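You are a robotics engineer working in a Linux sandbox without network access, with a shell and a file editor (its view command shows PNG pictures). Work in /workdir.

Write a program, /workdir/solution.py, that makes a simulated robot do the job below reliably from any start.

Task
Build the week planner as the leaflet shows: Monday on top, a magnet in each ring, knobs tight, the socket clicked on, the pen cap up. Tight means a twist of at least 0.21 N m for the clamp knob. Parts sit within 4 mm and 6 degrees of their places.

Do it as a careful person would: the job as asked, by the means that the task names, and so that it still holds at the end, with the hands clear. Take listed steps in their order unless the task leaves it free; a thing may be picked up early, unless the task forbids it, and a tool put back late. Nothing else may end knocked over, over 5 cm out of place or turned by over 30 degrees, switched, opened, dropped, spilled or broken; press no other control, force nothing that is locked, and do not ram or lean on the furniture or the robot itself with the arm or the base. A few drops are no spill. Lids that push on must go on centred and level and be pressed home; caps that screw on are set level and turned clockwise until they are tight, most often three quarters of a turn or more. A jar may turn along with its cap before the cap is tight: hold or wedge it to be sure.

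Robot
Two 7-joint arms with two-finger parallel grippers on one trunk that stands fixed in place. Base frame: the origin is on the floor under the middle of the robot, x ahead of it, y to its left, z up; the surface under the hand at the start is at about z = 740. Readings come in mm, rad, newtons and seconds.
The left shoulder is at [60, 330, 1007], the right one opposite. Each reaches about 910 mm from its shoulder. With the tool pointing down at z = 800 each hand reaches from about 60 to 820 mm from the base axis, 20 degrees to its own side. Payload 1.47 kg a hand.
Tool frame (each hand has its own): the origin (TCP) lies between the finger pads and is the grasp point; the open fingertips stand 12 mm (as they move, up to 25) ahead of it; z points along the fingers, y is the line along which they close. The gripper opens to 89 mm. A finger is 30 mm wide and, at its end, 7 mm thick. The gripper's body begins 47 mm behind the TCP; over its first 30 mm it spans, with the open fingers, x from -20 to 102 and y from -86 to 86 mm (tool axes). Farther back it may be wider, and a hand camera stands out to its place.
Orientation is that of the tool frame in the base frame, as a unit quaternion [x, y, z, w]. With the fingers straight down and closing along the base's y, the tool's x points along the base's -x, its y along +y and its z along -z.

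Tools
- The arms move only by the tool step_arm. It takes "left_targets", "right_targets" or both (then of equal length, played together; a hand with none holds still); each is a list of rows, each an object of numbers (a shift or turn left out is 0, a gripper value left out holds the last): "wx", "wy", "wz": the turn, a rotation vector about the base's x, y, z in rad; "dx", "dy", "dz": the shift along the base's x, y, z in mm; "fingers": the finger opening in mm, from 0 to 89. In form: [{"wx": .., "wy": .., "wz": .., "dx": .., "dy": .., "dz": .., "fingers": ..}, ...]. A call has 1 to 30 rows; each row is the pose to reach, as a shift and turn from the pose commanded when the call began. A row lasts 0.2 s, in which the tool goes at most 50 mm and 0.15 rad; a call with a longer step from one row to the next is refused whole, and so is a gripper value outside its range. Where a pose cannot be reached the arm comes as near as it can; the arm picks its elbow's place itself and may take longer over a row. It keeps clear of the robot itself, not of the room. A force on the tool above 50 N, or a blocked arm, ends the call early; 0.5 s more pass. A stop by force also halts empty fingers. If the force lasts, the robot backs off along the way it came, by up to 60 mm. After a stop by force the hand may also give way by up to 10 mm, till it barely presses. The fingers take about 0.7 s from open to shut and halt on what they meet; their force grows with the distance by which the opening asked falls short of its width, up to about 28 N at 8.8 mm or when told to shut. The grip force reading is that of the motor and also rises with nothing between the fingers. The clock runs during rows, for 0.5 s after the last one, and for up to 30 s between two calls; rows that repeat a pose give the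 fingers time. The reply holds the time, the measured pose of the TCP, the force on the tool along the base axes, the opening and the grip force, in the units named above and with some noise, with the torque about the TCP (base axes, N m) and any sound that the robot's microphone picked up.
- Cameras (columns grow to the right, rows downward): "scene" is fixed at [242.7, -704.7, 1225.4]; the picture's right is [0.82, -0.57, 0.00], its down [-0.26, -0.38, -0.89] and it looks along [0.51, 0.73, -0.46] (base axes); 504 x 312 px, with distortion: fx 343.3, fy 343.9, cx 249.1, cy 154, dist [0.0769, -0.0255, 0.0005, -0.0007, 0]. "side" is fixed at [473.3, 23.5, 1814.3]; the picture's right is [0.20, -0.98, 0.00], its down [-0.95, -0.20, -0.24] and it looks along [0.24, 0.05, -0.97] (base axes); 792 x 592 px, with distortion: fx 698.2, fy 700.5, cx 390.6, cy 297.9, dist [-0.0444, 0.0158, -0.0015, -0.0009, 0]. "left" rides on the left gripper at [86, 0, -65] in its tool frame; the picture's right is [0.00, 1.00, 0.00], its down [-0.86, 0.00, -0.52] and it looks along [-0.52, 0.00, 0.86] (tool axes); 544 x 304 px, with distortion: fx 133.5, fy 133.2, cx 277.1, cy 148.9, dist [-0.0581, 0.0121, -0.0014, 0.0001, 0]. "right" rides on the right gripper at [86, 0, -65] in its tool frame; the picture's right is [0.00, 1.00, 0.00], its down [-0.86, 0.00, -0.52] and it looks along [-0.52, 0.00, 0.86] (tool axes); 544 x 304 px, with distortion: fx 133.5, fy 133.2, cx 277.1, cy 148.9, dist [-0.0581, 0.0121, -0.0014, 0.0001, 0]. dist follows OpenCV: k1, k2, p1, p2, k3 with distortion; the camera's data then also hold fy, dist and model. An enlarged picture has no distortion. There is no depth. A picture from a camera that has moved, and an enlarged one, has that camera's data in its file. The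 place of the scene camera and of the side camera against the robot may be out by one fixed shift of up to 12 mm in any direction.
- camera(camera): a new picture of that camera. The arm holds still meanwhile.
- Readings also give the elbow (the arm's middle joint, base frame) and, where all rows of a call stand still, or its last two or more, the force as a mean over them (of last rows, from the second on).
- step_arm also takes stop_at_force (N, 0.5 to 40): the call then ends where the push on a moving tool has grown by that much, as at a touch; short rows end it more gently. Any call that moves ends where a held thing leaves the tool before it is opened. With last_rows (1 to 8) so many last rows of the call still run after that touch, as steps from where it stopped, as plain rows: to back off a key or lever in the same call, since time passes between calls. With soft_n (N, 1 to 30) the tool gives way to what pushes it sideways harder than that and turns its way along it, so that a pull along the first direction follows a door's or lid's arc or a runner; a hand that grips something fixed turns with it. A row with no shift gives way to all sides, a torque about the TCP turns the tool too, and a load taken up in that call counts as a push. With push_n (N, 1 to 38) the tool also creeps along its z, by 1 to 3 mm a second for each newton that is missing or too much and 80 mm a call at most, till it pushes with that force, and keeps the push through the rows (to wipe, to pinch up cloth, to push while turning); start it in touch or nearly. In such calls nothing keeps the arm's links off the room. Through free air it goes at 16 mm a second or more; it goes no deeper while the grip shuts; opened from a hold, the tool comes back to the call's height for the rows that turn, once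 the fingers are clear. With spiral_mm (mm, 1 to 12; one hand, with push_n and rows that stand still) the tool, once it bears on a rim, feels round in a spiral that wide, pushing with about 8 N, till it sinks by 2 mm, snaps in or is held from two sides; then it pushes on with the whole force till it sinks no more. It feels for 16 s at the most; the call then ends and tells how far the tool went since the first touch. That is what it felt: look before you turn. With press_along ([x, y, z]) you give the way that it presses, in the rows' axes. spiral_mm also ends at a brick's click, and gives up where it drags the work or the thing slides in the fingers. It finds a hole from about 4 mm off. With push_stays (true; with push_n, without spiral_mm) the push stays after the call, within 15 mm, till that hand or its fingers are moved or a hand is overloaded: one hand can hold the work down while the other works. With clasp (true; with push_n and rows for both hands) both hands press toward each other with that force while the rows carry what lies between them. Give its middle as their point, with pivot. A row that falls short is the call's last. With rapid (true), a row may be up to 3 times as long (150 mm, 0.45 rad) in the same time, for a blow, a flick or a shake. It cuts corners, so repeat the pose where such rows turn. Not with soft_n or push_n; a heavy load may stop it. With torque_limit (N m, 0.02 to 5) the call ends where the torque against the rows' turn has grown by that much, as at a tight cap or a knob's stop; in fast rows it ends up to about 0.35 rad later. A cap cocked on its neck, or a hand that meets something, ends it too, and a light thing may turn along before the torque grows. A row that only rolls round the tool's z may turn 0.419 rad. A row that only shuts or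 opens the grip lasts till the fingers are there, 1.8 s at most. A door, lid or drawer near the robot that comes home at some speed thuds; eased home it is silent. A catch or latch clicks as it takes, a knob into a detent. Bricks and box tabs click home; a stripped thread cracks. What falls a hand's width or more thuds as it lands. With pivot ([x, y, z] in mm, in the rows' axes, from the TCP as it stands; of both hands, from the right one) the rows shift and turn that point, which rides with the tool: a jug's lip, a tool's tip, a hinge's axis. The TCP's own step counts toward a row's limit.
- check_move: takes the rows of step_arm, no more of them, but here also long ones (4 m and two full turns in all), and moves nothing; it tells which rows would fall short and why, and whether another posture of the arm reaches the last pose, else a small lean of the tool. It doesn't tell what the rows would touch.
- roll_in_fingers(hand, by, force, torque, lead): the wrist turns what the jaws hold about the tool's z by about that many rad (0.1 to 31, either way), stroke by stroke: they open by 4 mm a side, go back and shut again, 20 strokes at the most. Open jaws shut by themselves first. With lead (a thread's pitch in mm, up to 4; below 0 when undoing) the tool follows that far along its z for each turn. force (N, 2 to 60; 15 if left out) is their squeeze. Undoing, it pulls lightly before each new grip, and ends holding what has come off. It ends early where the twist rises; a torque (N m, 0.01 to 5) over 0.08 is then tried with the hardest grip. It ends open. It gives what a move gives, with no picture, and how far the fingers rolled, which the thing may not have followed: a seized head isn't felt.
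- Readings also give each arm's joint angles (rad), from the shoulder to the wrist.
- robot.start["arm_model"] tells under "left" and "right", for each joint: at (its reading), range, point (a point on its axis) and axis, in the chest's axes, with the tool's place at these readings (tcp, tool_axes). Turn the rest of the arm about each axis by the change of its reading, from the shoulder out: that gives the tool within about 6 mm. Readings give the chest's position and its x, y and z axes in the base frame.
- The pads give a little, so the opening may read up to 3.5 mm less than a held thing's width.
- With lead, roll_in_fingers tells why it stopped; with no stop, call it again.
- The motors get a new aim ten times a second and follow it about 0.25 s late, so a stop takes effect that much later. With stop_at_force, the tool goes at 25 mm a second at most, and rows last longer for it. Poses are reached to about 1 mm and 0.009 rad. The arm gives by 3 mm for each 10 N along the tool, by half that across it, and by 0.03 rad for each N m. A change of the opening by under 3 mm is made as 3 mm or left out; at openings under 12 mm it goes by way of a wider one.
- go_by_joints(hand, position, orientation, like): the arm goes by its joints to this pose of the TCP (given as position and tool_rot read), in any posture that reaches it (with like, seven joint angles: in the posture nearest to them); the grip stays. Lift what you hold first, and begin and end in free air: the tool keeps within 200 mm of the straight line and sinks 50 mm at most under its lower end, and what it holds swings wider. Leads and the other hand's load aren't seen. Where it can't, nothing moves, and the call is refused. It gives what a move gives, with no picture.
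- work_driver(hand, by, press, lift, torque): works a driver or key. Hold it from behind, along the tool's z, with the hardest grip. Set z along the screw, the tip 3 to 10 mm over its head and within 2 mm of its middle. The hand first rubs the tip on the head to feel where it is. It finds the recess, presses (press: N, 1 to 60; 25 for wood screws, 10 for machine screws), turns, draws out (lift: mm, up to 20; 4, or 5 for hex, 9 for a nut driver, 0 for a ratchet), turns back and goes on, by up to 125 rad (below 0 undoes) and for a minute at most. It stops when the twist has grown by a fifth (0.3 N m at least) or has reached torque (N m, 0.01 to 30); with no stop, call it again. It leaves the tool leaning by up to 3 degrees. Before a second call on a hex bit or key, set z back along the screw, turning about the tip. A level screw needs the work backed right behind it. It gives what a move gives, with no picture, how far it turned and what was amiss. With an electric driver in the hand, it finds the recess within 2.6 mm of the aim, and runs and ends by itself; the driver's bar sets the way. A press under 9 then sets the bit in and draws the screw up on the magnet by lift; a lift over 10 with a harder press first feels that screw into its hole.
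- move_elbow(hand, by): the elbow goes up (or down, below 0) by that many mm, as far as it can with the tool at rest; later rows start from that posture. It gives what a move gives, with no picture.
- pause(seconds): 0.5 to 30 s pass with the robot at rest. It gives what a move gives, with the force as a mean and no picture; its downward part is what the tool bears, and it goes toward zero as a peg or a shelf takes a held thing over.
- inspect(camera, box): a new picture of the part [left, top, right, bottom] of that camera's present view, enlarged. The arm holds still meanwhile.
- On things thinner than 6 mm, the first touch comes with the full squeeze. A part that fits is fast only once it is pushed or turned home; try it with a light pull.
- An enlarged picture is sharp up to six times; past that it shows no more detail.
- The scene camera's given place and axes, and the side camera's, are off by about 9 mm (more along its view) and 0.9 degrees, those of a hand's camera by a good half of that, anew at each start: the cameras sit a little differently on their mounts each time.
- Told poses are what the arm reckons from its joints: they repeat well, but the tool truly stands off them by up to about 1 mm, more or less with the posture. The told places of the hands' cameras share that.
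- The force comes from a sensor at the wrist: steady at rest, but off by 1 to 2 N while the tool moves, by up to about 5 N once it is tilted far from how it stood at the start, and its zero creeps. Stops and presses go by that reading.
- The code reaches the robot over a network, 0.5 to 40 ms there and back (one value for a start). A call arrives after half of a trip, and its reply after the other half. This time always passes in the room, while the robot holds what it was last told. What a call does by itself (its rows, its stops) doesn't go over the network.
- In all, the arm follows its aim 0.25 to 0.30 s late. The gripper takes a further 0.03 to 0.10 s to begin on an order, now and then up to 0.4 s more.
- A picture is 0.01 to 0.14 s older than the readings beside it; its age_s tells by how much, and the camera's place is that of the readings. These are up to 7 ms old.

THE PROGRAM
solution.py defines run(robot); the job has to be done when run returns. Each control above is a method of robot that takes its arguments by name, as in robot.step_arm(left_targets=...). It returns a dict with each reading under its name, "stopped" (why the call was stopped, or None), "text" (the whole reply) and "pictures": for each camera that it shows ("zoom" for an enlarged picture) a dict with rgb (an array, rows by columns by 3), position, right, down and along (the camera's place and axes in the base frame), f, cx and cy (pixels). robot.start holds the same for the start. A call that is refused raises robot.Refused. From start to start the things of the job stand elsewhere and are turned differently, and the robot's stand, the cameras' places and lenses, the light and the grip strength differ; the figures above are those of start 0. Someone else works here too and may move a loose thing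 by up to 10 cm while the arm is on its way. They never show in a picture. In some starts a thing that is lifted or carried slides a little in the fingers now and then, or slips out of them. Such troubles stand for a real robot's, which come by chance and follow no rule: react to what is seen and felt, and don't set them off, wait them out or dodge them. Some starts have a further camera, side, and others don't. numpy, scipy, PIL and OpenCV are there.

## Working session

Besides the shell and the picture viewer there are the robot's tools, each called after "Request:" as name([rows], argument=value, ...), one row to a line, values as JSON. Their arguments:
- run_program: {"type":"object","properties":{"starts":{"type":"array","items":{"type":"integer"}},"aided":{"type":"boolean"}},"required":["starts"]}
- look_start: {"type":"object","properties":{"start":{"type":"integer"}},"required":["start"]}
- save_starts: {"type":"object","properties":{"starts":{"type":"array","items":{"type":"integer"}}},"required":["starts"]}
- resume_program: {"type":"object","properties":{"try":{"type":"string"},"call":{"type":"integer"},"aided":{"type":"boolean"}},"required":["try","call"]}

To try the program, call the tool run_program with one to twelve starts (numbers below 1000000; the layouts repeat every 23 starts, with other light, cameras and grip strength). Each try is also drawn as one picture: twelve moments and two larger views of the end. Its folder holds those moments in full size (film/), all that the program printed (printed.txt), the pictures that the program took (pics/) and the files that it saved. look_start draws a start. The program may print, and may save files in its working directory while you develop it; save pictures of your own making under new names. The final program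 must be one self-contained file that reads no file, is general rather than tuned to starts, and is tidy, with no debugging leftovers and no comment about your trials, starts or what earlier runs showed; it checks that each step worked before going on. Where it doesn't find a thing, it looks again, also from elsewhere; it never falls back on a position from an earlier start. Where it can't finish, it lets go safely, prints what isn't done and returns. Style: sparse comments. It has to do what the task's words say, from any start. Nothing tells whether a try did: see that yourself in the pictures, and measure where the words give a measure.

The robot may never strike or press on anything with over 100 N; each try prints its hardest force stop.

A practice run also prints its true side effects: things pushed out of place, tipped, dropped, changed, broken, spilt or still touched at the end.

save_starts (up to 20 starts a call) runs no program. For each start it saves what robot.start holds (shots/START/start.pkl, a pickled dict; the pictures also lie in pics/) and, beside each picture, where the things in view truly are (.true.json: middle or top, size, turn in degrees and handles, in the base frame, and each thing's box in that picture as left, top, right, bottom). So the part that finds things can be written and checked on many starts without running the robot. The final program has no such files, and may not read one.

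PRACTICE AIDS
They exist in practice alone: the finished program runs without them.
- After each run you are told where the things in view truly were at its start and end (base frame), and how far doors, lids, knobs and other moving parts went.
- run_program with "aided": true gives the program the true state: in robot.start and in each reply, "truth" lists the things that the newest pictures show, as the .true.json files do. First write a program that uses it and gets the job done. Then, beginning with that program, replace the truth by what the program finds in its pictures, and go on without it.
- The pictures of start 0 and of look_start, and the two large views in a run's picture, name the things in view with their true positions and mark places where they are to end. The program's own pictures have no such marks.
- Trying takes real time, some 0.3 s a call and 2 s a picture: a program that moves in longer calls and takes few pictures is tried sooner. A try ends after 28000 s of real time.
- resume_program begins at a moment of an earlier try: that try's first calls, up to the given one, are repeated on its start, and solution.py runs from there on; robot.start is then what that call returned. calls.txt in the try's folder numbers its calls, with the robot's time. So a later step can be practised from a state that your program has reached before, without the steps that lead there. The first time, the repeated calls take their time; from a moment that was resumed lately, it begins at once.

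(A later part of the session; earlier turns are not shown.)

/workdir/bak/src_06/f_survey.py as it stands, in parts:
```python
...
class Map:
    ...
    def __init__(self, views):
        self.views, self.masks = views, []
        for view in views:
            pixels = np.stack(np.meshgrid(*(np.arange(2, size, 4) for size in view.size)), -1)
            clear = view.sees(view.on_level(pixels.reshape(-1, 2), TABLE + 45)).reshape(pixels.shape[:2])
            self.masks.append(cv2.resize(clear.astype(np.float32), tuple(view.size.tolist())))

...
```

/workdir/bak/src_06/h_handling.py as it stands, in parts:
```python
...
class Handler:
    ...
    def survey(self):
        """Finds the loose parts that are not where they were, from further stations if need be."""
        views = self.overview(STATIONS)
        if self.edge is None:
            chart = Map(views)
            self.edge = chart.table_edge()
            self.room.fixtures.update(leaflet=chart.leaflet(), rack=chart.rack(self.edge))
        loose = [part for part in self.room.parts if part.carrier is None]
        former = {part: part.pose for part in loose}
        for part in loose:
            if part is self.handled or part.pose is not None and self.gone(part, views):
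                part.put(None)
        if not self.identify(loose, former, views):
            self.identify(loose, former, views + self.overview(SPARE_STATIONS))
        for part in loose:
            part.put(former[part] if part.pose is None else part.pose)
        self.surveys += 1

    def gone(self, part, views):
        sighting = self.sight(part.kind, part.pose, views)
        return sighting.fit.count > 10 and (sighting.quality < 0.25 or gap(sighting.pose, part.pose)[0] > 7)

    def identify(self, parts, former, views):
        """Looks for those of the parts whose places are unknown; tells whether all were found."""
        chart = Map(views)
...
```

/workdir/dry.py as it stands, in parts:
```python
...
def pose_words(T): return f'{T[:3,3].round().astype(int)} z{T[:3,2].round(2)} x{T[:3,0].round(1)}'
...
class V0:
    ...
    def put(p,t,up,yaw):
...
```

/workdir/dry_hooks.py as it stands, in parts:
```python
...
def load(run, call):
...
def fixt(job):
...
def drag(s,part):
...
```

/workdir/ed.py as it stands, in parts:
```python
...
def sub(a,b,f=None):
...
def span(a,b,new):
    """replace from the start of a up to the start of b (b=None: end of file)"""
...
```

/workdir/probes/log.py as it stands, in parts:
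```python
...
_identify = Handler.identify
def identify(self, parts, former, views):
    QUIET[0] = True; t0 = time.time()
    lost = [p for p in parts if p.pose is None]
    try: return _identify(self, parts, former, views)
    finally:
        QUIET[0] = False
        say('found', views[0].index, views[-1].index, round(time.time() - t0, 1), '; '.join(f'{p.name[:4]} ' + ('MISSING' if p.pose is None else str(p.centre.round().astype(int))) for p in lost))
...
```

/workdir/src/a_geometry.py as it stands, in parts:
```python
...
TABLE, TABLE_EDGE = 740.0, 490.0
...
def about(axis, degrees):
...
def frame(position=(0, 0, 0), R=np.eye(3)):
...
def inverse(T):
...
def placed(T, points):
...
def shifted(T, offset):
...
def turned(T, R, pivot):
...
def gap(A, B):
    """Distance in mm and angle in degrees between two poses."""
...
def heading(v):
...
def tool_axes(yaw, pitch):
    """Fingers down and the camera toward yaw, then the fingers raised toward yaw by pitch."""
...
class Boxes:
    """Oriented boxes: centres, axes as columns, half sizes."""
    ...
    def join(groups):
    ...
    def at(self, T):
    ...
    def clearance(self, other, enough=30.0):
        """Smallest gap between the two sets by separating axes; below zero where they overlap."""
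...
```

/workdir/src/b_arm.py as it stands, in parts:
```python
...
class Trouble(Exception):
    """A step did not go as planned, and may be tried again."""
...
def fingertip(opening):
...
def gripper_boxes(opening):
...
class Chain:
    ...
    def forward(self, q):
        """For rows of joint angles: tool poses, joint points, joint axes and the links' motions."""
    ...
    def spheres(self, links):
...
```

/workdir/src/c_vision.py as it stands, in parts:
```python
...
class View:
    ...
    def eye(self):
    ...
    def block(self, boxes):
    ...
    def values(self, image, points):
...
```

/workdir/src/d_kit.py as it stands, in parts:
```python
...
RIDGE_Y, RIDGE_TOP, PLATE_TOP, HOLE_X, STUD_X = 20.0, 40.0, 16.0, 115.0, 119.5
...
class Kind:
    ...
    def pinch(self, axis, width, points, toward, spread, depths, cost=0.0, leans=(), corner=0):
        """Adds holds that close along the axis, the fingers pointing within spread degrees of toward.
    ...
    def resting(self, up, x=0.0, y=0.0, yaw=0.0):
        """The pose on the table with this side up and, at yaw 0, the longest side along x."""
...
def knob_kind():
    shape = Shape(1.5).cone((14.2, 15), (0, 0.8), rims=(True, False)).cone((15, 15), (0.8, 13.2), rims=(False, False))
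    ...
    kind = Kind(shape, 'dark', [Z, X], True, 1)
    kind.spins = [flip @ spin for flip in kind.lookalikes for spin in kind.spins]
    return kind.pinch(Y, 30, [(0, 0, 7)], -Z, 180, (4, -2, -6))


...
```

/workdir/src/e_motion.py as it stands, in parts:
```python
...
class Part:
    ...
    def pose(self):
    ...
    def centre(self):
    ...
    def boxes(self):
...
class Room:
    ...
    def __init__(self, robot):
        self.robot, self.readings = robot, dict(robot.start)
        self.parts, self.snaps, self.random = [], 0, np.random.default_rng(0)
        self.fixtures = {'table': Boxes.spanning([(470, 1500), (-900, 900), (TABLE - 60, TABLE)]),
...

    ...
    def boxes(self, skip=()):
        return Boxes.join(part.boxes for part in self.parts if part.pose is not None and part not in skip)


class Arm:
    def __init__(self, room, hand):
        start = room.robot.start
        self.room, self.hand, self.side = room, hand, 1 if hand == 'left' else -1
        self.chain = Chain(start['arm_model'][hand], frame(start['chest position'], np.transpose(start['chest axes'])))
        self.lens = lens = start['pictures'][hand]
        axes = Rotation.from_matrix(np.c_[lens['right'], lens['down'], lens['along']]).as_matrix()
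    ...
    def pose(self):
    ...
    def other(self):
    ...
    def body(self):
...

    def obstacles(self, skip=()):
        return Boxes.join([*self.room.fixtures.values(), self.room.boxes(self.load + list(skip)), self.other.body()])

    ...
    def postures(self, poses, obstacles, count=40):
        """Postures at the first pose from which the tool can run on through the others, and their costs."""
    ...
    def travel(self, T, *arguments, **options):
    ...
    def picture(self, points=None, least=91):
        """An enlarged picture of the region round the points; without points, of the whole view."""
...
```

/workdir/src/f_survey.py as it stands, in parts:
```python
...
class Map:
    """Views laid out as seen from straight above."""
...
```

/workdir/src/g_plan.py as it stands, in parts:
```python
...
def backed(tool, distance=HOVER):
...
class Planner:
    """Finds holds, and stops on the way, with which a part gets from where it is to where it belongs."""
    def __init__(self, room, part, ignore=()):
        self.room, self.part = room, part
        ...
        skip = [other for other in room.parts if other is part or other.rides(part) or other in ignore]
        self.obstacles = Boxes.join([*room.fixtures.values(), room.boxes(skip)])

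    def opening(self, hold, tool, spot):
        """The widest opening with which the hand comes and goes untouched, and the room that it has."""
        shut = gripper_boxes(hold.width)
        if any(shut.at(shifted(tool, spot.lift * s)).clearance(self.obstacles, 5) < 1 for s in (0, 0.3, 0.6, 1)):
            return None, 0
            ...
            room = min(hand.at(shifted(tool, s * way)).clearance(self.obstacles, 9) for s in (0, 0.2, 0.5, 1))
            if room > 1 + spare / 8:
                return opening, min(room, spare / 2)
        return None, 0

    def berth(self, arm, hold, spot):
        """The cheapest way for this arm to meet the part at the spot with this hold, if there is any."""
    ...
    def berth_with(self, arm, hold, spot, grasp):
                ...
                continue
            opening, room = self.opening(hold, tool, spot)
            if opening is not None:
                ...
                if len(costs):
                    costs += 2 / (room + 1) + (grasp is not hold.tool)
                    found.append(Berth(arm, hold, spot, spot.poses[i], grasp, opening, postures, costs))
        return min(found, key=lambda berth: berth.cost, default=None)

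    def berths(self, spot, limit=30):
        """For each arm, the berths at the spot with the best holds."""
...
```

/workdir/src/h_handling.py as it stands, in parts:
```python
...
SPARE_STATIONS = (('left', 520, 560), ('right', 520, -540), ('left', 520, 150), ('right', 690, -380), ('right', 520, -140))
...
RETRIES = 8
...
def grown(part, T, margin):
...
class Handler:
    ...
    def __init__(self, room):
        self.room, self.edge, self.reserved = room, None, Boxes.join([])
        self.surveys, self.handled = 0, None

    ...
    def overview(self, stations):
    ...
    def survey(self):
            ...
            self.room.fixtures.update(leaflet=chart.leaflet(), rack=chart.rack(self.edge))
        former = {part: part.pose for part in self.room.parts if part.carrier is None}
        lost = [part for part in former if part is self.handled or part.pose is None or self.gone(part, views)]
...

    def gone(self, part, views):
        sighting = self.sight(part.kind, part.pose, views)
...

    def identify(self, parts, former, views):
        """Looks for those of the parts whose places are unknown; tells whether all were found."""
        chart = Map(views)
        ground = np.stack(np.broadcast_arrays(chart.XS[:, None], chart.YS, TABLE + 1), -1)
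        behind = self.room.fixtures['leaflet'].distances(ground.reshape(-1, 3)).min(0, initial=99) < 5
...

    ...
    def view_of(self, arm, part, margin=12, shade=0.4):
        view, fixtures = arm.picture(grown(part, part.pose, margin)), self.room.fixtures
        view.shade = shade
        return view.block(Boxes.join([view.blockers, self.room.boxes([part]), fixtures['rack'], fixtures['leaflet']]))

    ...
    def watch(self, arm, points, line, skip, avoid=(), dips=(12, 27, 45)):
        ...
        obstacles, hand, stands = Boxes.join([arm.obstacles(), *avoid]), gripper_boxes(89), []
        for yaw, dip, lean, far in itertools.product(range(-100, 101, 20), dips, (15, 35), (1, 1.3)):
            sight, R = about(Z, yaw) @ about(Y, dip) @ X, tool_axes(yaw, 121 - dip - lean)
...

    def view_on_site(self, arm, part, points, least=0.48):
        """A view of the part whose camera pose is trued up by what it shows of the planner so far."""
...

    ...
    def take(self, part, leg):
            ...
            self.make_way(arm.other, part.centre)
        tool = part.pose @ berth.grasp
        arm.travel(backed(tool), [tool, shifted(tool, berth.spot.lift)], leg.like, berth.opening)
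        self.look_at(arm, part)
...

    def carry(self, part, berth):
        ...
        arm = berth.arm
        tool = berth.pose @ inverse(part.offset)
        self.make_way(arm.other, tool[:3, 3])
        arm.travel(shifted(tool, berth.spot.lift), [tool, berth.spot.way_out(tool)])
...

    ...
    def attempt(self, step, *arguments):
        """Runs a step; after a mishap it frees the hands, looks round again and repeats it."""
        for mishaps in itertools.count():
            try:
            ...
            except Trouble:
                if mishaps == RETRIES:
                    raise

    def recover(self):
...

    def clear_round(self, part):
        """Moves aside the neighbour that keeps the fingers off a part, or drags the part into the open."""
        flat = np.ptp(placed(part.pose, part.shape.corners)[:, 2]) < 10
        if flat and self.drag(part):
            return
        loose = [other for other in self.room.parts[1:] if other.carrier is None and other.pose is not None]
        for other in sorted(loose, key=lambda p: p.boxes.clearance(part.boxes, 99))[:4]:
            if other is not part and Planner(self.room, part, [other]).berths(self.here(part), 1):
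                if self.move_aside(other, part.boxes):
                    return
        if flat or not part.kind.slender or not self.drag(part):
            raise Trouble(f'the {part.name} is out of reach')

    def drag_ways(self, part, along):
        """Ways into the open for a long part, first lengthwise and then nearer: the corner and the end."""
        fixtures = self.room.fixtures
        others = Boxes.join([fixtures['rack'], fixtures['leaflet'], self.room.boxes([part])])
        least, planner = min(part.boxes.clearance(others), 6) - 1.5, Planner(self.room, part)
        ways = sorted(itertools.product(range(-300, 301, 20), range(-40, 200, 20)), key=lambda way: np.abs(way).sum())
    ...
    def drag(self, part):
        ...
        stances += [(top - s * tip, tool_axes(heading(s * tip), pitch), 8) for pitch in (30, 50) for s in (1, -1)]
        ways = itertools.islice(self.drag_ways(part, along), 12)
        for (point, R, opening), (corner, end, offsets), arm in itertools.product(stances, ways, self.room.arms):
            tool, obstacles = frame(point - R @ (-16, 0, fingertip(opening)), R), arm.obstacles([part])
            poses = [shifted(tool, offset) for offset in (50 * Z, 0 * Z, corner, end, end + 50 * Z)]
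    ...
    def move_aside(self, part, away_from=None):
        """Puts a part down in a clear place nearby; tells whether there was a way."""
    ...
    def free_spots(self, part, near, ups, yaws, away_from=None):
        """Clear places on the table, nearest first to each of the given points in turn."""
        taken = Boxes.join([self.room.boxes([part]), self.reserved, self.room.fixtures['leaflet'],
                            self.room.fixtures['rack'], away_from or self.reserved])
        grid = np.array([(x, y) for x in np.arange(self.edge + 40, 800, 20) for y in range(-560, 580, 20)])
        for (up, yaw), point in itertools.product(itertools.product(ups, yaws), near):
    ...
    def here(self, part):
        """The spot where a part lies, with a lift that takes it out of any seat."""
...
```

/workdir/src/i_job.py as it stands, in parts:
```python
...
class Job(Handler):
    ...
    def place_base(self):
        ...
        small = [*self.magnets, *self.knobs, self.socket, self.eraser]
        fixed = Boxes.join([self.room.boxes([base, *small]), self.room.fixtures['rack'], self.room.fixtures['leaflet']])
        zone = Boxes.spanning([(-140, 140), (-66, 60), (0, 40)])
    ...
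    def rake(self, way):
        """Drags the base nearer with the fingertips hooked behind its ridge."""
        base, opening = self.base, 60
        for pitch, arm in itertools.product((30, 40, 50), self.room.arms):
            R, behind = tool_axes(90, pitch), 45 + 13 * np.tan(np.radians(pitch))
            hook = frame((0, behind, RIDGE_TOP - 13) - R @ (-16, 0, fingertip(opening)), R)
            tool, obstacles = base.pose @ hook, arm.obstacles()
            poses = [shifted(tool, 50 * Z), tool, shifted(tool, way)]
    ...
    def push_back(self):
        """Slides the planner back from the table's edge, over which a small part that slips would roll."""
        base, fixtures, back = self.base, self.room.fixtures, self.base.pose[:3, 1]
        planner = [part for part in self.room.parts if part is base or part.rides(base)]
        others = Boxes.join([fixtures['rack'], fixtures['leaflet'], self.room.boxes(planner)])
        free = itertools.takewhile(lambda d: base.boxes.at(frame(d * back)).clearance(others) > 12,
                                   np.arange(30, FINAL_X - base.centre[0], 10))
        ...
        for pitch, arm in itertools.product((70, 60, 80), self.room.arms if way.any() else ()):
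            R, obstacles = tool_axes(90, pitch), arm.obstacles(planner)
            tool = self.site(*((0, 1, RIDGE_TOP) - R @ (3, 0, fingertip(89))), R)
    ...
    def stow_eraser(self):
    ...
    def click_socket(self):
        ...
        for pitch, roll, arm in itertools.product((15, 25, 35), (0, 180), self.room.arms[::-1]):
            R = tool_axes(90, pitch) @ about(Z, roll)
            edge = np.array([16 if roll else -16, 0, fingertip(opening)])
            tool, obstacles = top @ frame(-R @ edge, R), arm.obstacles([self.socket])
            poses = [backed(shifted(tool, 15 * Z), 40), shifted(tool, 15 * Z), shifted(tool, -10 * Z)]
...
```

View /workdir/tmp/m.png

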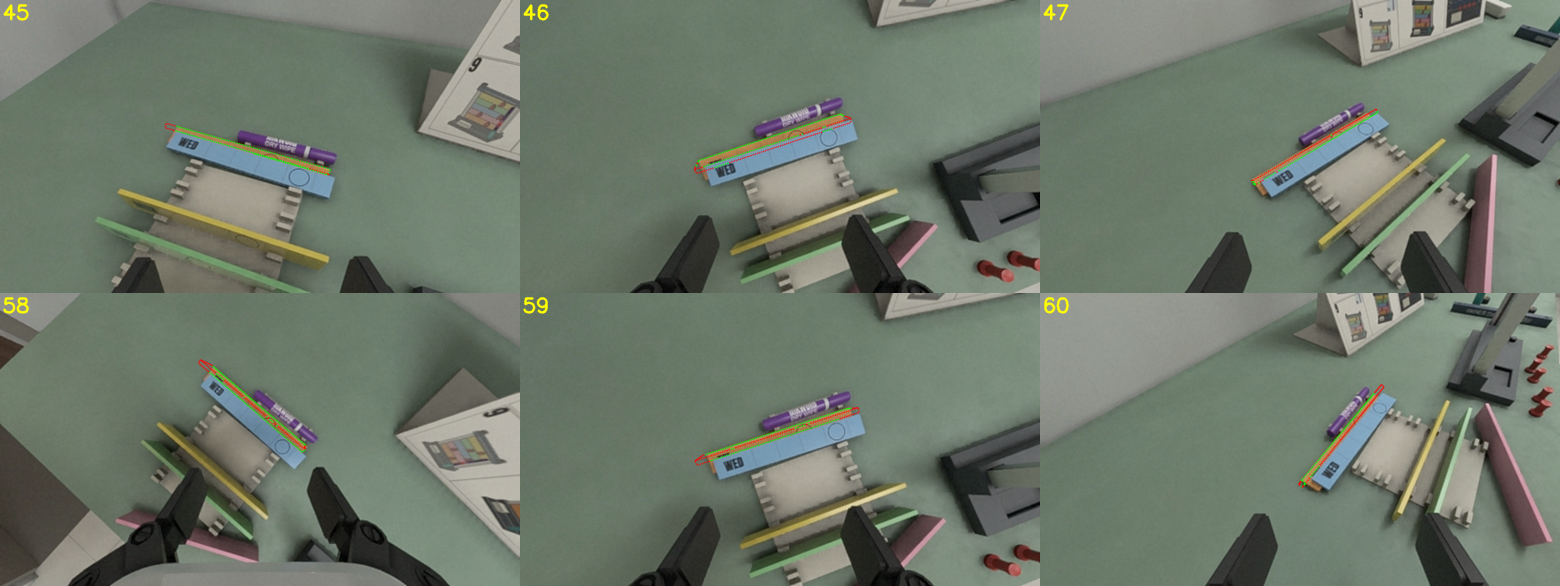

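```bash
cd /workdir && cat > t60.py <<'E'
from dry import *
job=load('074_start2000',32); fixt(job); b=job.base
print(b.pose[:3,3], heading(b.pose[:3,0]))
b.put(frame((759,94,TABLE),about(Z,-97)))
for p in job.room.parts: print(p.name,p.centre.round(), round(p.boxes.clearance(b.boxes,200)),end='; ')
print('leaflet',job.room.fixtures['leaflet'].clearance(b.boxes,200),'rack',job.room.fixtures['rack'].clearance(b.boxes,200))
for pitch, arm in itertools.product((20,30, 40, 50,60), job.room.arms):
  for x in (0,-60,60):
    opening=60; R, behind = tool_axes(90, pitch), 45 + 13 * np.tan(np.radians(pitch))
    hook = frame((x, behind, RIDGE_TOP - 13) - R @ (-16, 0, fingertip(opening)), R)
    tool, obstacles = b.pose @ hook, arm.obstacles(); way=-69*X
    poses = [shifted(tool, 50 * Z), tool, shifted(tool, way)]
    print(pitch,arm.hand,x,round(gripper_boxes(opening).at(tool).clearance(obstacles),1),round(gripper_boxes(opening).at(tool).clearance(b.boxes),1),len(arm.postures(poses, obstacles)[1]),len(arm.postures(poses, job.room.boxes())[1]),end=' | ')
  print()
print(job.room.right.pose[:3,3],job.room.left.pose[:3,3])
E
python3 t60.py; cat > t61.py <<'E'
from dry import *
import dry; dry.VERB=True
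job=load('074_start2020',2265)
try: job.stow_eraser()
except Trouble as e: print(e); traceback.print_exc(limit=-3)
for a in job.room.arms: print(pose_words(a.pose), a.chain.spheres(a.chain.forward(a.joints)[3])[0][0].round().tolist())
E
python3 t61.py; sed -n 603,622p runs/074_start2020/dev.txt | ./sq | cut -c1-250
```

```text
rack [688. 356. 742.] [77. 77.  2.] 0
leaflet [1048.  -55.  780.] [153. 217.  40.] 9
[705.67  69.57 740.  ] -101.81320366678872
base [759.  94. 761.] -37; head rail [ 690. -275.  750.] 200; post [ 678. -137.  751.] 91; post [ 691. -221.  751.] 174; Friday strip [716. 356. 759.] 9; Thursday strip [535. 349. 755.] 197; Wednesday strip [783. 362. 755.] 25; Tuesday strip [607. 358. 755.] 107; Monday strip [662. 356. 759.] 45; pen [826. 321. 749.] 31; socket [ 688. -374.  764.] 200; magnet [572. -13. 752.] 101; magnet [515.  76. 751.] 168; magnet [549. 146. 751.] 142; magnet [578.  81. 751.] 106; magnet [528. -80. 752.] 146; eraser [ 844. -336.  753.] 200; knob [ 570. -340.  747.] 200; knob [ 541. -219.  748.] 200; leaflet 39.11084949148187 rack 43.6941089241127
20 left 0 -6.9 5.9 0 0 | 20 left -60 -20.1 5.9 7 19 | 20 left 60 5.9 5.9 0 0 | 
20 right 0 -6.9 5.9 0 0 | 20 right -60 -20.1 5.9 0 0 | 20 right 60 5.9 5.9 0 0 | 
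30 left 0 5.6 5.6 0 33 | 30 left -60 -1.1 5.6 15 35 | 30 left 60 5.6 5.6 0 30 | 
30 right 0 5.6 5.6 0 0 | 30 right -60 -1.1 5.6 0 0 | 30 right 60 5.6 5.6 0 0 | 
40 left 0 5.1 5.1 0 24 | 40 left -60 5.1 5.1 13 26 | 40 left 60 5.1 5.1 0 23 | 
40 right 0 5.1 5.1 0 0 | 40 right -60 5.1 5.1 0 0 | 40 right 60 5.1 5.1 1 1 | 
50 left 0 4.5 4.5 0 24 | 50 left -60 4.5 4.5 22 27 | 50 left 60 4.5 4.5 0 36 | 
50 right 0 4.5 4.5 0 0 | 50 right -60 4.5 4.5 0 0 | 50 right 60 4.5 4.5 14 18 | 
60 left 0 3.7 3.7 0 25 | 60 left -60 3.7 3.7 31 38 | 60 left 60 3.7 3.7 0 30 | 
60 right 0 3.7 3.7 0 0 | 60 right -60 3.7 3.7 0 0 | 60 right 60 3.7 3.7 13 24 | 
[ 599.6   30.2 1019.7] [ 599.6  339.5 1019.9]
    TAKE eraser right c8.6 h[-23.   0.  28.] o53 [ 881 -313  768] z[ 0.68 -0.53 -0.5 ] x[ 0.4 -0.3  0.9] -> [ 579 -140  768] z[ 0.87  0.   -0.5 ] x[0.5 0.  0.9]
      glide eraser 0.1s len 348/348 z [73 73 73 73 73 73] minx 579 calls 16 hops [0, 0, 0, 0, 0, 0, 0, 0]
    TAKE eraser left c7.5 h[  0. -10.  35.] o89 [ 602 -130  775] z[-0.   -0.5  -0.87] x[ 0.   0.9 -0.5] -> [685 125 784] z[ 0.49 -0.03 -0.87] x[-0.9  0.1 -0.5]
      glide eraser 0.6s len 268/268 z [80 79 79 78 78 77] minx 602 calls 7 hops [0, 0, 14, 0]
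the right hand has nowhere to watch from
[685 125 817] z[ 0.49 -0.03 -0.87] x[-0.9  0.1 -0.5] [[189.0, 297.0, 1073.0], [318.0, 264.0, 1139.0], [403.0, 220.0, 1142.0], [482.0, 170.0, 1127.0], [541.0, 121.0, 1091.0], [599.0, 71.0, 1054.0], [564.0, 133.0, 1030.0], [593.0, 131.0, 977.0]]
[ 430 -520 1010] z[ 0.34  0.   -0.94] x[0.9 0.  0.3] [[28.0, -313.0, 1151.0], [-4.0, -296.0, 1296.0], [77.0, -345.0, 1304.0], [157.0, -394.0, 1293.0], [223.0, -433.0, 1257.0], [290.0, -473.0, 1222.0], [346.0, -520.0, 1240.0], [367.0, -520.0, 1184.0]]
[2265] STEP 20 the eraser t 2687 real 2684
[2265] relay eraser right c8.6 h[-23 0 28] o53 [881 -313 768] z[0.68 -0.53 -0.5] x[0.4 -0.3 0.9] -> [579 -140 768] z[0.87 0 -0.5] x[0.5 0 0.9] + left c7.3 h[0 4 31] o89 [602 -136 771] z[0 -0.26 -0.97] x[0 1 -0.3] -> [691 125 780] z[0.25 -0.02 -0.97] 
[2265] TAKE eraser right c8.6 h[-23 0 28] o53 [881 -313 768] z[0.68 -0.53 -0.5] x[0.4 -0.3 0.9] -> [579 -140 768] z[0.87 0 -0.5] x[0.5 0 0.9]
[2272] see eraser [331] q 0.75 s 0.75 n 148 mm 0.00 d [0.32 1.08 0.81] [-0.07 -0.1 0.11]
[2276] see eraser [332] q 0.80 s 0.80 n 59 mm 0.00 d [0.27 -0.12 -0.02] [0.03 -0.07 -0.06]
[2278] see eraser [333] q 0.69 s 0.69 n 59 mm 0.00 d [0 0.04 0.02] [-0.03 -0.04 0.03]
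[2278] see eraser [333] q 0.71 s 0.71 n 60 mm 0.00 d [0.21 -0.17 -0.88] [-0.74 -0.96 0.02]
[2278] held 32.8 true[0 -1 1.3] y-38 t0
[2298] see eraser [334] q 0.57 s 0.57 n 72 mm 0.00 d [0.39 -0.08 -0.45] [0 0.08 -0.05]
[2298] see eraser [334] q 0.58 s 0.58 n 94 mm 0.00 d [1.05 -0.16 -1.57] [-0.01 1.3 -0.09]
[2303] see eraser [335] q 0.65 s 0.65 n 148 mm 0.00 d [-1.48 0.81 -0.46] [0.01 0.02 -0.22]
[2303] TAKE eraser left c7.5 h[0 -10 35] o89 [601 -129 775] z[0 -0.5 -0.87] x[0 0.9 -0.5] -> [685 125 784] z[0.49 -0.03 -0.87] x[-0.9 0.1 -0.5]
[2312] see eraser [336] q 0.69 s 0.74 n 227 mm 0.00 d [1.44 -0.22 1.05] [-0.1 -0.04 -0.03]
[2316] see eraser [337] q 0.58 s 0.58 n 226 mm 0.00 d [0.01 -1.83 0.45] [-0.86 -0.07 -0.12]
[2318] see eraser [338] q 0.65 s 0.65 n 226 mm 0.00 d [0.08 -0.11 -0.58] [-0.38 0 0.09]
[2318] see eraser [338] q 0.67 s 0.67 n 227 mm 0.00 d [0.02 0.65 -0.39] [-2.26 0.01 0.06]
[2318] held 70.9 true[0.2 1.6 -0.7] y0 t0
[2326] see eraser [339] q 0.45 s 0.45 n 226 mm 0.00 d [0.34 0.03 -0.17] [-0.02 -0.26 -0.02]
[2326] see eraser [339] q 0.62 s 0.62 n 227 mm 0.00 d [-0.89 0.07 -0.26] [-0.18 -2.15 0.04]
[2326] TROUBLE the right hand has nowhere to watch fromTraceback (most recent call last):
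  File "<string>", line 2040, in fit_in
  File "<string>", line 1810, in insert
  File "<string>", line 1629, in watch
lib.Trouble: the right hand has nowhere to watch from
```

```bash
cd /workdir; grep -H -A1 ' site ' runs/0[5-7]*/dev.txt | grep -B1 'base is not' | grep site | ./sq | cut -c1-150; grep -h ' site ' runs/0[5-7]*/dev.txt | awk '{print substr($5,1,4)}' | sort | uniq -c | head -30 | tr '\n' ' ' | ./sq
```

```text
runs/074_start8/dev.txt:[640] site 105 q 0.47 n 243 d [0.05 -0.88 0.18] [0 -0.2 -0.01] eye [552 81 1081]
runs/074_start8/dev.txt:[701] site 121 q 0.46 n 245 d [-0.13 -1.01 0.6] [0.1 -0.2 -0.16] eye [553 81 1081]
 1 0.46 2 0.47 1 0.50 2 0.51 2 0.52 6 0.53 8 0.54 9 0.55 9 0.56 11 0.57 12 0.58 26 0.59 30 0.60 35 0.61 39 0.62 47 0.63 77 0.64 57 0.65 64 0.66 74 0.67 68 0.68 69 0.69 80 0.70 82 0.71 63 0.72 81 0.73 72 0.74 84 0.75 75 0.76 43 0.77 
```

```bash
cd /workdir && grep -H ' site ' runs/0[0-4]*/dev.txt 2>/dev/null | awk '$5<0.5' | ./sq | cut -c1-150 | head; grep -H 'base is not' runs/*/dev.txt | cut -c1-120
```

```text
runs/022_start0/dev.txt:[455] site 45 q 0.27 n 296 d [-0.19 -3.2 4.13] [-0.16 -0.04 0.04] eye [404 37 963]
runs/022_start0/dev.txt:[489] site 46 q 0.31 n 572 d [0.49 -3.45 4.22] [-0.02 -0.04 -0.28] eye [405 37 963]
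runs/023_start0/dev.txt:[379] site 4 q 0.10 n 580 d [2.16 -0.33 -1.77] [-0.03 -0.06 -0.02] eye [404 38 964]
runs/023_start0/dev.txt:[430] site 17 q 0.10 n 294 d [0.86 2.29 1.98] [0 -0.02 0.09] eye [395 34 964]
runs/027_start9/dev.txt:[409] site 100 q 0.34 n 185 d [-0.13 -4.05 -1.05] [-0.08 -0.01 0.03] eye [726 -112 1147]
runs/028_start0/dev.txt:[895] site 147 q 0.17 n 320 d [3.57 -2.5 3.5] [0.03 0.03 -0.16] eye [508 4 866]
runs/028_start0/dev.txt:[1024] site 181 q 0.30 n 557 d [0.75 0.01 0.5] [-0.05 -0.43 0.58] eye [470 -14 829]
runs/028_start0/dev.txt:[1068] site 194 q 0.21 n 449 d [0.95 3.33 -1.63] [-0.1 -0.09 0.28] eye [560 3 906]
runs/028_start0/dev.txt:[1113] site 207 q 0.21 n 442 d [0.63 3.49 -1.36] [0.02 -0.06 0.3] eye [560 2 906]
runs/028_start0/dev.txt:[1184] site 225 q 0.48 n 317 d [-0.85 -1.04 0.21] [-0.18 -0.03 0.2] eye [480 285 895]
runs/023_start0/dev.txt:[379] TROUBLE the base is not where it was
runs/023_start0/dev.txt:[430] TROUBLE the base is not where it was
runs/023_start0/dev.txt:[430] CRASH self.site(0, RIDGE_Y, height), POST_FOOT + POST_BODY - height) | File "solution.py",
runs/027_start9/dev.txt:[409] TROUBLE the base is not where it was
runs/028_start0/dev.txt:[895] TROUBLE the base is not where it was
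runs/028_start0/dev.txt:[1024] TROUBLE the base is not where it was
runs/028_start0/dev.txt:[1068] TROUBLE the base is not where it was
runs/028_start0/dev.txt:[1113] TROUBLE the base is not where it was
runs/028_start0/dev.txt:[1113] CRASH  "solution.py", line 1996, in go | try: job.attempt(step, *a) | File "solution.py",
runs/028_start0/dev.txt:[1184] TROUBLE the base is not where it was
runs/028_start0/dev.txt:[1309] TROUBLE the base is not where it was
runs/029_start1/dev.txt:[935] TROUBLE the base is not where it was
runs/029_start1/dev.txt:[935] CRASH n.py", line 1799, in stick_magnet | off = goal[:3, :3] @ (miss() * [1, 1, 0]) | File
runs/044_start0/dev.txt:[97] TROUBLE the base is not where it was
runs/074_start2000/dev.txt:[99] TROUBLE the base is not where it was
runs/074_start8/dev.txt:[640] TROUBLE the base is not where it was
runs/074_start8/dev.txt:[701] TROUBLE the base is not where it was
```

```bash
cd /workdir && cat ed.py && cat > e1.py <<'E'
from ed import *
# obstacles without the other arm
sub('''        return Boxes.join(part.boxes for part in self.parts if part.pose is not None and part not in skip)
''','''        return Boxes.join(part.boxes for part in self.parts if part.pose is not None and part not in skip)

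    def obstacles(self, skip=()):
        return Boxes.join([*self.fixtures.values(), self.boxes(skip)])

    def clutter(self, skip=()):
        """What stands on the table."""
        return Boxes.join([self.fixtures['rack'], self.fixtures['leaflet'], self.boxes(skip)])
''')
sub("return Boxes.join([*self.room.fixtures.values(), self.room.boxes(self.load + list(skip)), self.other.body()])",
    "return Boxes.join([self.room.obstacles(self.load), self.other.body()])")
sub("    def obstacles(self, skip=()):\n        return Boxes.join([self.room.obstacles","    def obstacles(self):\n        return Boxes.join([self.room.obstacles")
sub("        self.obstacles = Boxes.join([*room.fixtures.values(), room.boxes(skip)])","        self.obstacles = room.obstacles(skip)")
sub("fixed = Boxes.join([self.room.boxes([base, *small]), self.room.fixtures['rack'], self.room.fixtures['leaflet']])","fixed = self.room.clutter([base, *small])")
sub('''        base, opening = self.base, 60
        for pitch, arm in itertools.product((30, 40, 50), self.room.arms):
''','''        base, opening = self.base, 80
        for x, pitch, arm in itertools.product((0, -35, 35, -70, 70), (30, 40, 50, 60, 70), self.room.arms):
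''')
sub("hook = frame((0, behind,","hook = frame((x, behind,")
sub("tool, obstacles = base.pose @ hook, arm.obstacles()","tool, obstacles = base.pose @ hook, self.room.obstacles()")
sub('''        base, fixtures, back = self.base, self.room.fixtures, self.base.pose[:3, 1]
''','''        base, back = self.base, self.base.pose[:3, 1]
''')
sub("        others = Boxes.join([fixtures['rack'], fixtures['leaflet'], self.room.boxes(planner)])\n","        others, obstacles = self.room.clutter(planner), self.room.obstacles(planner)\n")
sub("R, obstacles = tool_axes(90, pitch), arm.obstacles(planner)","R = tool_axes(90, pitch)")
sub("arm.obstacles([self.socket])","self.room.obstacles([self.socket])")
sub("fingertip(opening)), R), arm.obstacles([part])","fingertip(opening)), R), self.room.obstacles([part])")
sub('''        view, fixtures = arm.picture(grown(part, part.pose, margin)), self.room.fixtures
''','''        view = arm.picture(grown(part, part.pose, margin))
''')
sub("Boxes.join([view.blockers, self.room.boxes([part]), fixtures['rack'], fixtures['leaflet']])","Boxes.join([view.blockers, self.room.clutter([part])])")
sub('''        fixtures = self.room.fixtures
        others = Boxes.join([fixtures['rack'], fixtures['leaflet'], self.room.boxes([part])])
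''','''        others = self.room.clutter([part])
''')
sub('''        taken = Boxes.join([self.room.boxes([part]), self.reserved, self.room.fixtures['leaflet'],
                            self.room.fixtures['rack'], away_from or self.reserved])
''','''        taken = Boxes.join([self.room.clutter([part]), self.reserved, away_from or self.reserved])
''')
# setbacks
sub("self.parts, self.snaps, self.random = [], 0, np.random.default_rng(0)","self.parts, self.setbacks, self.snaps, self.random = [], [], 0, np.random.default_rng(0)")
sub("self.surveys, self.handled = 0, None","self.surveys, self.handled, self.tried = 0, None, np.eye(4)")
sub('''                    costs += 2 / (room + 1) + (grasp is not hold.tool)
''','''                    failures = sum(np.all(np.less(gap(tool, T), (14, 20))) for T in self.room.setbacks)
                    costs += 2 / (room + 1) + (grasp is not hold.tool) + 2 * failures
''')
sub('''        tool = part.pose @ berth.grasp
        arm.travel(backed(tool)''','''        tool = self.tried = part.pose @ berth.grasp
        arm.travel(backed(tool)''')
sub('''        tool = berth.pose @ inverse(part.offset)
        self.make_way''','''        tool = self.tried = berth.pose @ inverse(part.offset)
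        self.make_way''')
sub('''        """Runs a step; after a mishap it frees the hands, looks round again and repeats it."""
''','''        """Runs a step; after a mishap it frees the hands, looks round again and tries another way."""
        self.room.setbacks = []
''')
sub('''                if mishaps == RETRIES:
                    raise
''','''                self.room.setbacks.append(self.tried)
                if mishaps == RETRIES:
                    raise
''')
# leaning fingers must clear the part itself
sub('''    def opening(self, hold, tool, spot):
        """The widest opening with which the hand comes and goes untouched, and the room that it has."""
        shut = gripper_boxes(hold.width)
''','''    def opening(self, hold, grasp, tool, spot):
        """The widest opening with which the hand comes and goes untouched, and the room that it has."""
        shut = gripper_boxes(hold.width)
''')
sub("            if room > 1 + spare / 8:\n","            if room > 1 + spare / 8 and (grasp is hold.tool or hand.at(grasp).clearance(self.part.shape.boxes) > 1):\n")
sub("self.opening(hold, tool, spot)","self.opening(hold, grasp, tool, spot)")
sub("points, least=0.48)","points, least=0.4)")
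sub("dips, (15, 35), (1, 1.3)):","dips, (15, 35), (1, 1.3, 1.8)):")
# survey in two passes
span('''        former = {part: part.pose for part in self.room.parts if part.carrier is None}''','''    def gone(self, part, views):''','''        loose = [part for part in self.room.parts if part.carrier is None]
        uppermost = [part for part in loose if part is self.handled or part.pose is None]
        self.find(uppermost, views)
        views = [view.block(Boxes.join([view.blockers, self.room.boxes(set(self.room.parts) - set(uppermost))])) for view in views]
        self.find([part for part in loose if part not in uppermost and self.gone(part, views)], views)
        self.surveys += 1

    def find(self, parts, views):
        former = {part: part.pose for part in parts}
        for part in parts:
            part.put(None)
        if parts and not self.identify(former, views):
            self.identify(former, views + self.overview(SPARE_STATIONS))
        for part in parts:
            part.put(former[part] if part.pose is None else part.pose)

''')
sub('''    def identify(self, parts, former, views):
        """Looks for those of the parts whose places are unknown; tells whether all were found."""
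        chart = Map(views)
''','''    def identify(self, former, views):
        """Looks for the lost among some parts, given with their former poses; tells whether all were found."""
        parts, chart = list(former), Map(views)
''')
E
python3 e1.py; grep -n 'def block' -A8 src/c_vision.py; grep -n 'identify' probes/*.py t13.py dry*.py | cut -c1-160; grep -n 'def find' -B12 -A22 src/h_handling.py
```

```text
import glob
def sub(a,b,f=None):
    fs=[f] if f else [g for g in glob.glob('/workdir/src/*.py') if a in open(g).read()]
    assert len(fs)==1,(a,fs)
    s=open(fs[0]).read(); assert s.count(a)==1,(fs,a,s.count(a)); open(fs[0],'w').write(s.replace(a,b))
def span(a,b,new):
    """replace from the start of a up to the start of b (b=None: end of file)"""
    fs=[g for g in glob.glob('/workdir/src/*.py') if a in open(g).read()]; assert len(fs)==1,(a,fs)
    s=open(fs[0]).read(); assert s.count(a)==1,(a,s.count(a)); i=s.index(a); j=len(s) if b is None else s.index(b,i+1); open(fs[0],'w').write(s[:i]+new+s[j:])
68:    def block(self, boxes):
69-        self.blockers = boxes.only(boxes.distances(self.eye[None])[:, 0] > 25)
70-        return self
71-
72-    def values(self, image, points):
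73-        return sample(image, self.project(points)[None])[0]
74-
75-    def tone(self, colour):
76-        """How well each pixel matches the named colour, from 0 to 1."""
probes/log.py:38:_identify = Handler.identify
probes/log.py:39:def identify(self, parts, former, views):
probes/log.py:42:    try: return _identify(self, parts, former, views)
probes/log.py:46:Handler.identify = identify
t13.py:14:    job,vs,chart=offline(run,idx); t0=time.time(); job.identify(job.room.parts,{p:None for p in job.room.parts},vs); P=np.array(list(truth(n)))
62-            raise Trouble('no hand gets a view of the table')
63-        if self.edge is None:
64-            chart = Map(views)
65-            self.edge = chart.table_edge()
66-            self.room.fixtures.update(leaflet=chart.leaflet(), rack=chart.rack(self.edge))
67-        loose = [part for part in self.room.parts if part.carrier is None]
68-        uppermost = [part for part in loose if part is self.handled or part.pose is None]
69-        self.find(uppermost, views)
70-        views = [view.block(Boxes.join([view.blockers, self.room.boxes(set(self.room.parts) - set(uppermost))])) for view in views]
71-        self.find([part for part in loose if part not in uppermost and self.gone(part, views)], views)
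72-        self.surveys += 1
73-
74:    def find(self, parts, views):
75-        former = {part: part.pose for part in parts}
76-        for part in parts:
77-            part.put(None)
78-        if parts and not self.identify(former, views):
79-            self.identify(former, views + self.overview(SPARE_STATIONS))
80-        for part in parts:
81-            part.put(former[part] if part.pose is None else part.pose)
82-
83-    def gone(self, part, views):
84-        sighting = self.sight(part.kind, part.pose, views)
85-        return sighting.fit.count > 10 and (sighting.quality < 0.25 or not part.is_at(sighting.pose, 6))
86-
87-    def identify(self, former, views):
88-        """Looks for the lost among some parts, given with their former poses; tells whether all were found."""
89-        parts, chart = list(former), Map(views)
90-        ground = np.stack(np.broadcast_arrays(chart.XS[:, None], chart.YS, TABLE + 1), -1)
91-        behind = self.room.fixtures['leaflet'].distances(ground.reshape(-1, 3)).min(0, initial=99) < 5
92-        allowed = ~behind.reshape(ground.shape[:2]) & (ground[..., 0] > self.edge) & (np.abs(ground[..., 1]) < 700)
93-        for kind in dict.fromkeys(part.kind for part in parts if part.pose is None):
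94-            alike = [part for part in self.room.parts if part.kind is kind]
95-            guesses = [guess for up in kind.ups for guess in chart.guesses(kind, up, allowed, len(alike) + 2)]
96-            sightings = [(merit, self.sight(kind, self.supported(kind, T), views)) for merit, T in guesses]
```

```bash
cd /workdir && cat > e2.py <<'E'
from ed import *
sub('''        views = [view.block(Boxes.join([view.blockers, self.room.boxes(set(self.room.parts) - set(uppermost))])) for view in views]
''','''        for view in views:
            view.block(Boxes.join([view.blockers] + [part.boxes for part in uppermost if part.pose is not None]))
''')
span('''    def clear_round(self, part):''','''    def drag_ways(''','''    def clear_round(self, part):
        """Moves aside a neighbour that keeps the fingers off a part, or drags either into the open."""
        flat = np.ptp(placed(part.pose, part.shape.corners)[:, 2]) < 10
        if flat and self.drag(part):
            return
        gaps = {other: other.boxes.clearance(part.boxes, 99) for other in self.room.parts[1:]
                if other is not part and other.carrier is None and other.pose is not None}
        near = sorted(gaps, key=gaps.get)[:3]
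        culprits = [other for other in near if Planner(self.room, part, [other]).berths(self.here(part), 1)]
        if any(self.move_aside(other, part.boxes) for other in culprits) or not flat and self.drag(part):
            return
        if not any(self.move_aside(other, part.boxes) or self.drag(other) for other in near if gaps[other] < 15):
            raise Trouble(f'the {part.name} is out of reach')

''')
sub('''        ways = itertools.islice(self.drag_ways(part, along), 12)
''','''        ways = itertools.islice(self.drag_ways(part, along), 12 if part.kind.slender else 0)
''')
sub("    return kind.pinch(Y, 30, [(0, 0, 7)], -Z, 180, (4, -2, -6))",'''    for face in (-Z, Z):
        kind.pinch(Y, 30, [(0, 0, 7)], face, 15, (-1.5,), 0.5).pinch(Y, 30, [(0, 0, 7)], face, 60, (0,), 1.0, corner=12)
    return kind.pinch(Y, 30, [(0, 0, 7)], -Z, 180, (4,))''')
sub("def identify(self, parts, former, views):","def identify(self, former, views):",'probes/log.py')
sub("lost = [p for p in parts if p.pose is None]","lost = [p for p in former if p.pose is None]",'probes/log.py')
sub("_identify(self, parts, former, views)","_identify(self, former, views)",'probes/log.py')
sub("job.identify(job.room.parts,","job.identify(",'t13.py')
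E
python3 e2.py; grep -n 'def gripper_boxes' -B12 -A24 src/b_arm.py; cat > t62.py <<'E'
from dry import *
import dry; dry.VERB=True
job=load('074_start2000',32); b=job.base
b.put(frame((759,94,TABLE),about(Z,-97)))
job.attempt(job.place_base); print(b.pose[:3,3])
job=load('074_start2020',2265); job.attempt(job.stow_eraser); print(pose_words(job.room.right.pose))
job=load('074_start2003',424); job.attempt(job.slide_strip,3)
job=load('074_start2022',649); job.attempt(job.screw_knob,-1)
job=load('074_start1',199); w=job.strips[2]; print(job.strips[0].centre, job.strips[0].pose[2,:3])
T=w.kind.resting(-Y,783,361,-92); T=turned(shifted(T,5.5*Z),about(Y,-6),np.array([783,361,748.5])); w.put(T)
job.attempt(job.slide_strip,0)
E
python3 t62.py 2>&1 | grep -v glide | ./sq
```

```text
9-class DeadEnd(Exception):
10-    """A step has failed for good."""
11-
12-
13-def finger_advance(opening):
14-    return np.sqrt(55 ** 2 - (opening / 2 - 9) ** 2) - 42.04
15-
16-
17-def fingertip(opening):
18-    return 11.5 + finger_advance(opening)
19-
20-
21:def gripper_boxes(opening):
22-    a, tip = opening / 2, fingertip(opening)
23-    finger = np.array([[(-16, 16), (a, a + 7), (tip - 42, tip)],
24-                       [(-8.5, 8.5), (a + 7, a + 14.5), (tip - 45, tip - 8)],
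25-                       [(-14.5, 14.5), (min(a + 3, 14), a + 18), (-47, min(tip - 38, -36 if a > 25 else 0))],
26-                       [(-7, 7), (a + 14, a + 32), (-60, tip - 42)],
27-                       [(-7, 7), (a + 14, 57 + 0.34 * opening), (-85, tip - 54)]])
28-    body = [[(-24, 24), (-53, 53), (-80, -45)], [(-36, 36), (-53, 53), (-150, -80)],
29-            [(-59, -30), (-25, 25), (-120, -78)], [(70, 111), (-16, 16), (-100, -58)],
30-            [(36, 80), (-7, 7), (-125, -85)]]
31-    return Boxes.spanning(np.concatenate([finger, finger * [[1], [-1], [1]], body]))
32-
33-
34-def finger_outline(opening):
35-    """Edges of the two fingers that the hand's own camera sees against the table."""
36-    lines = [((15.91, 6.9, -2 if opening > 70 else 1), (15.91, 6.9, 7.5), X, Y),
37-             ((15.18, 2.6, 10.21), (15.18, 6.2, 10.21), X, Z), ((-10, 0, 10.54), (10, 0, 10.54), -Y, Z),
38-             ((-14.53, 0, -25), (-14.53, 0, 6), -Y, -X)]
39-    if opening < 70:
40-        lines.append(((8.07, 13.79, -18), (8.07, 13.79, -4), X, Y))
41-    if opening < 30:
42-        lines.append(((5.51, 9, 2.82), (5.51, 12, 2.82), X, Z))
43-    shape, offset = Shape(1.0), np.array([0, opening / 2, finger_advance(opening)])
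44-    for (a, b, n1, n2), mirror in itertools.product(lines, ([1, 1, 1], [1, -1, 1])):
45-        shape.line((a + offset) * mirror, (b + offset) * mirror, n1 * mirror, n2 * mirror)
 TAKE magnet right c3.3 h[0 0 33] o36 [572 -13 774] z[0 0 -1] x[1 0 0] -> [522 -140 773] z[0 0 -1] x[0.9 0.5 0]
 TAKE magnet left c3.1 h[0 0 33] o36 [549 146 773] z[0 0 -1] x[1 0 0] -> [562 260 773] z[0 0 -1] x[0.9 0.5 0]
 TAKE magnet right c3.9 h[7 0 33] o36 [572 77 773] z[0.15 0.09 -0.98] x[0.9 0.5 0.2] -> [735 -340 773] z[0.17 0 -0.98] x[1 0 0.2]
 TAKE base left c3.9 h[-4 20 44] o58 [710 68 784] z[-0.03 -0.26 -0.97] x[0.1 1 -0.3] -> [636 72 784] z[0 -0.26 -0.97] x[0 1 -0.3]
[616 68 740]
 TAKE eraser right c8.6 h[-23 0 28] o53 [881 -313 768] z[0.68 -0.53 -0.5] x[0.4 -0.3 0.9] -> [579 -140 768] z[0.87 0 -0.5] x[0.5 0 0.9]
 TAKE eraser left c7.5 h[0 -10 35] o89 [602 -130 775] z[0 -0.5 -0.87] x[0 0.9 -0.5] -> [685 125 784] z[0.49 -0.03 -0.87] x[-0.9 0.1 -0.5]
[470 37 821] z[0.92 0.34 -0.19] x[0.2 0.1 1]
 TAKE Tuesday strip left c6.0 h[-5 0 44] o14 [638 361 788] z[0.25 -0.26 -0.93] x[-0.1 -1 0.3] -> [643 25 915] z[0 -0.26 -0.97] x[0 -1 0.3]
 TAKE knob right c9.0 h[-12 0 31] o50 [620 -394 771] z[0 0 -1] x[-1 0.3 0] -> [518 -220 767] z[1 0 0] x[0 0 1]
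 TAKE knob left c11.1 h[-12 0 31] o43 [518 -220 767] z[1 0 0] x[0 0 1] -> [632 156 984] z[0 0 -1] x[-1 0 0]
[774.84 367.81 754.65] [0 0 1]
 TAKE Friday strip left c5.7 h[-5 0 44] o26 [769 373 783] z[0.25 -0.25 -0.93] x[-0.1 -1 0.2] -> [652 24 825] z[0 -0.26 -0.97] x[0 -1 0.3]
```

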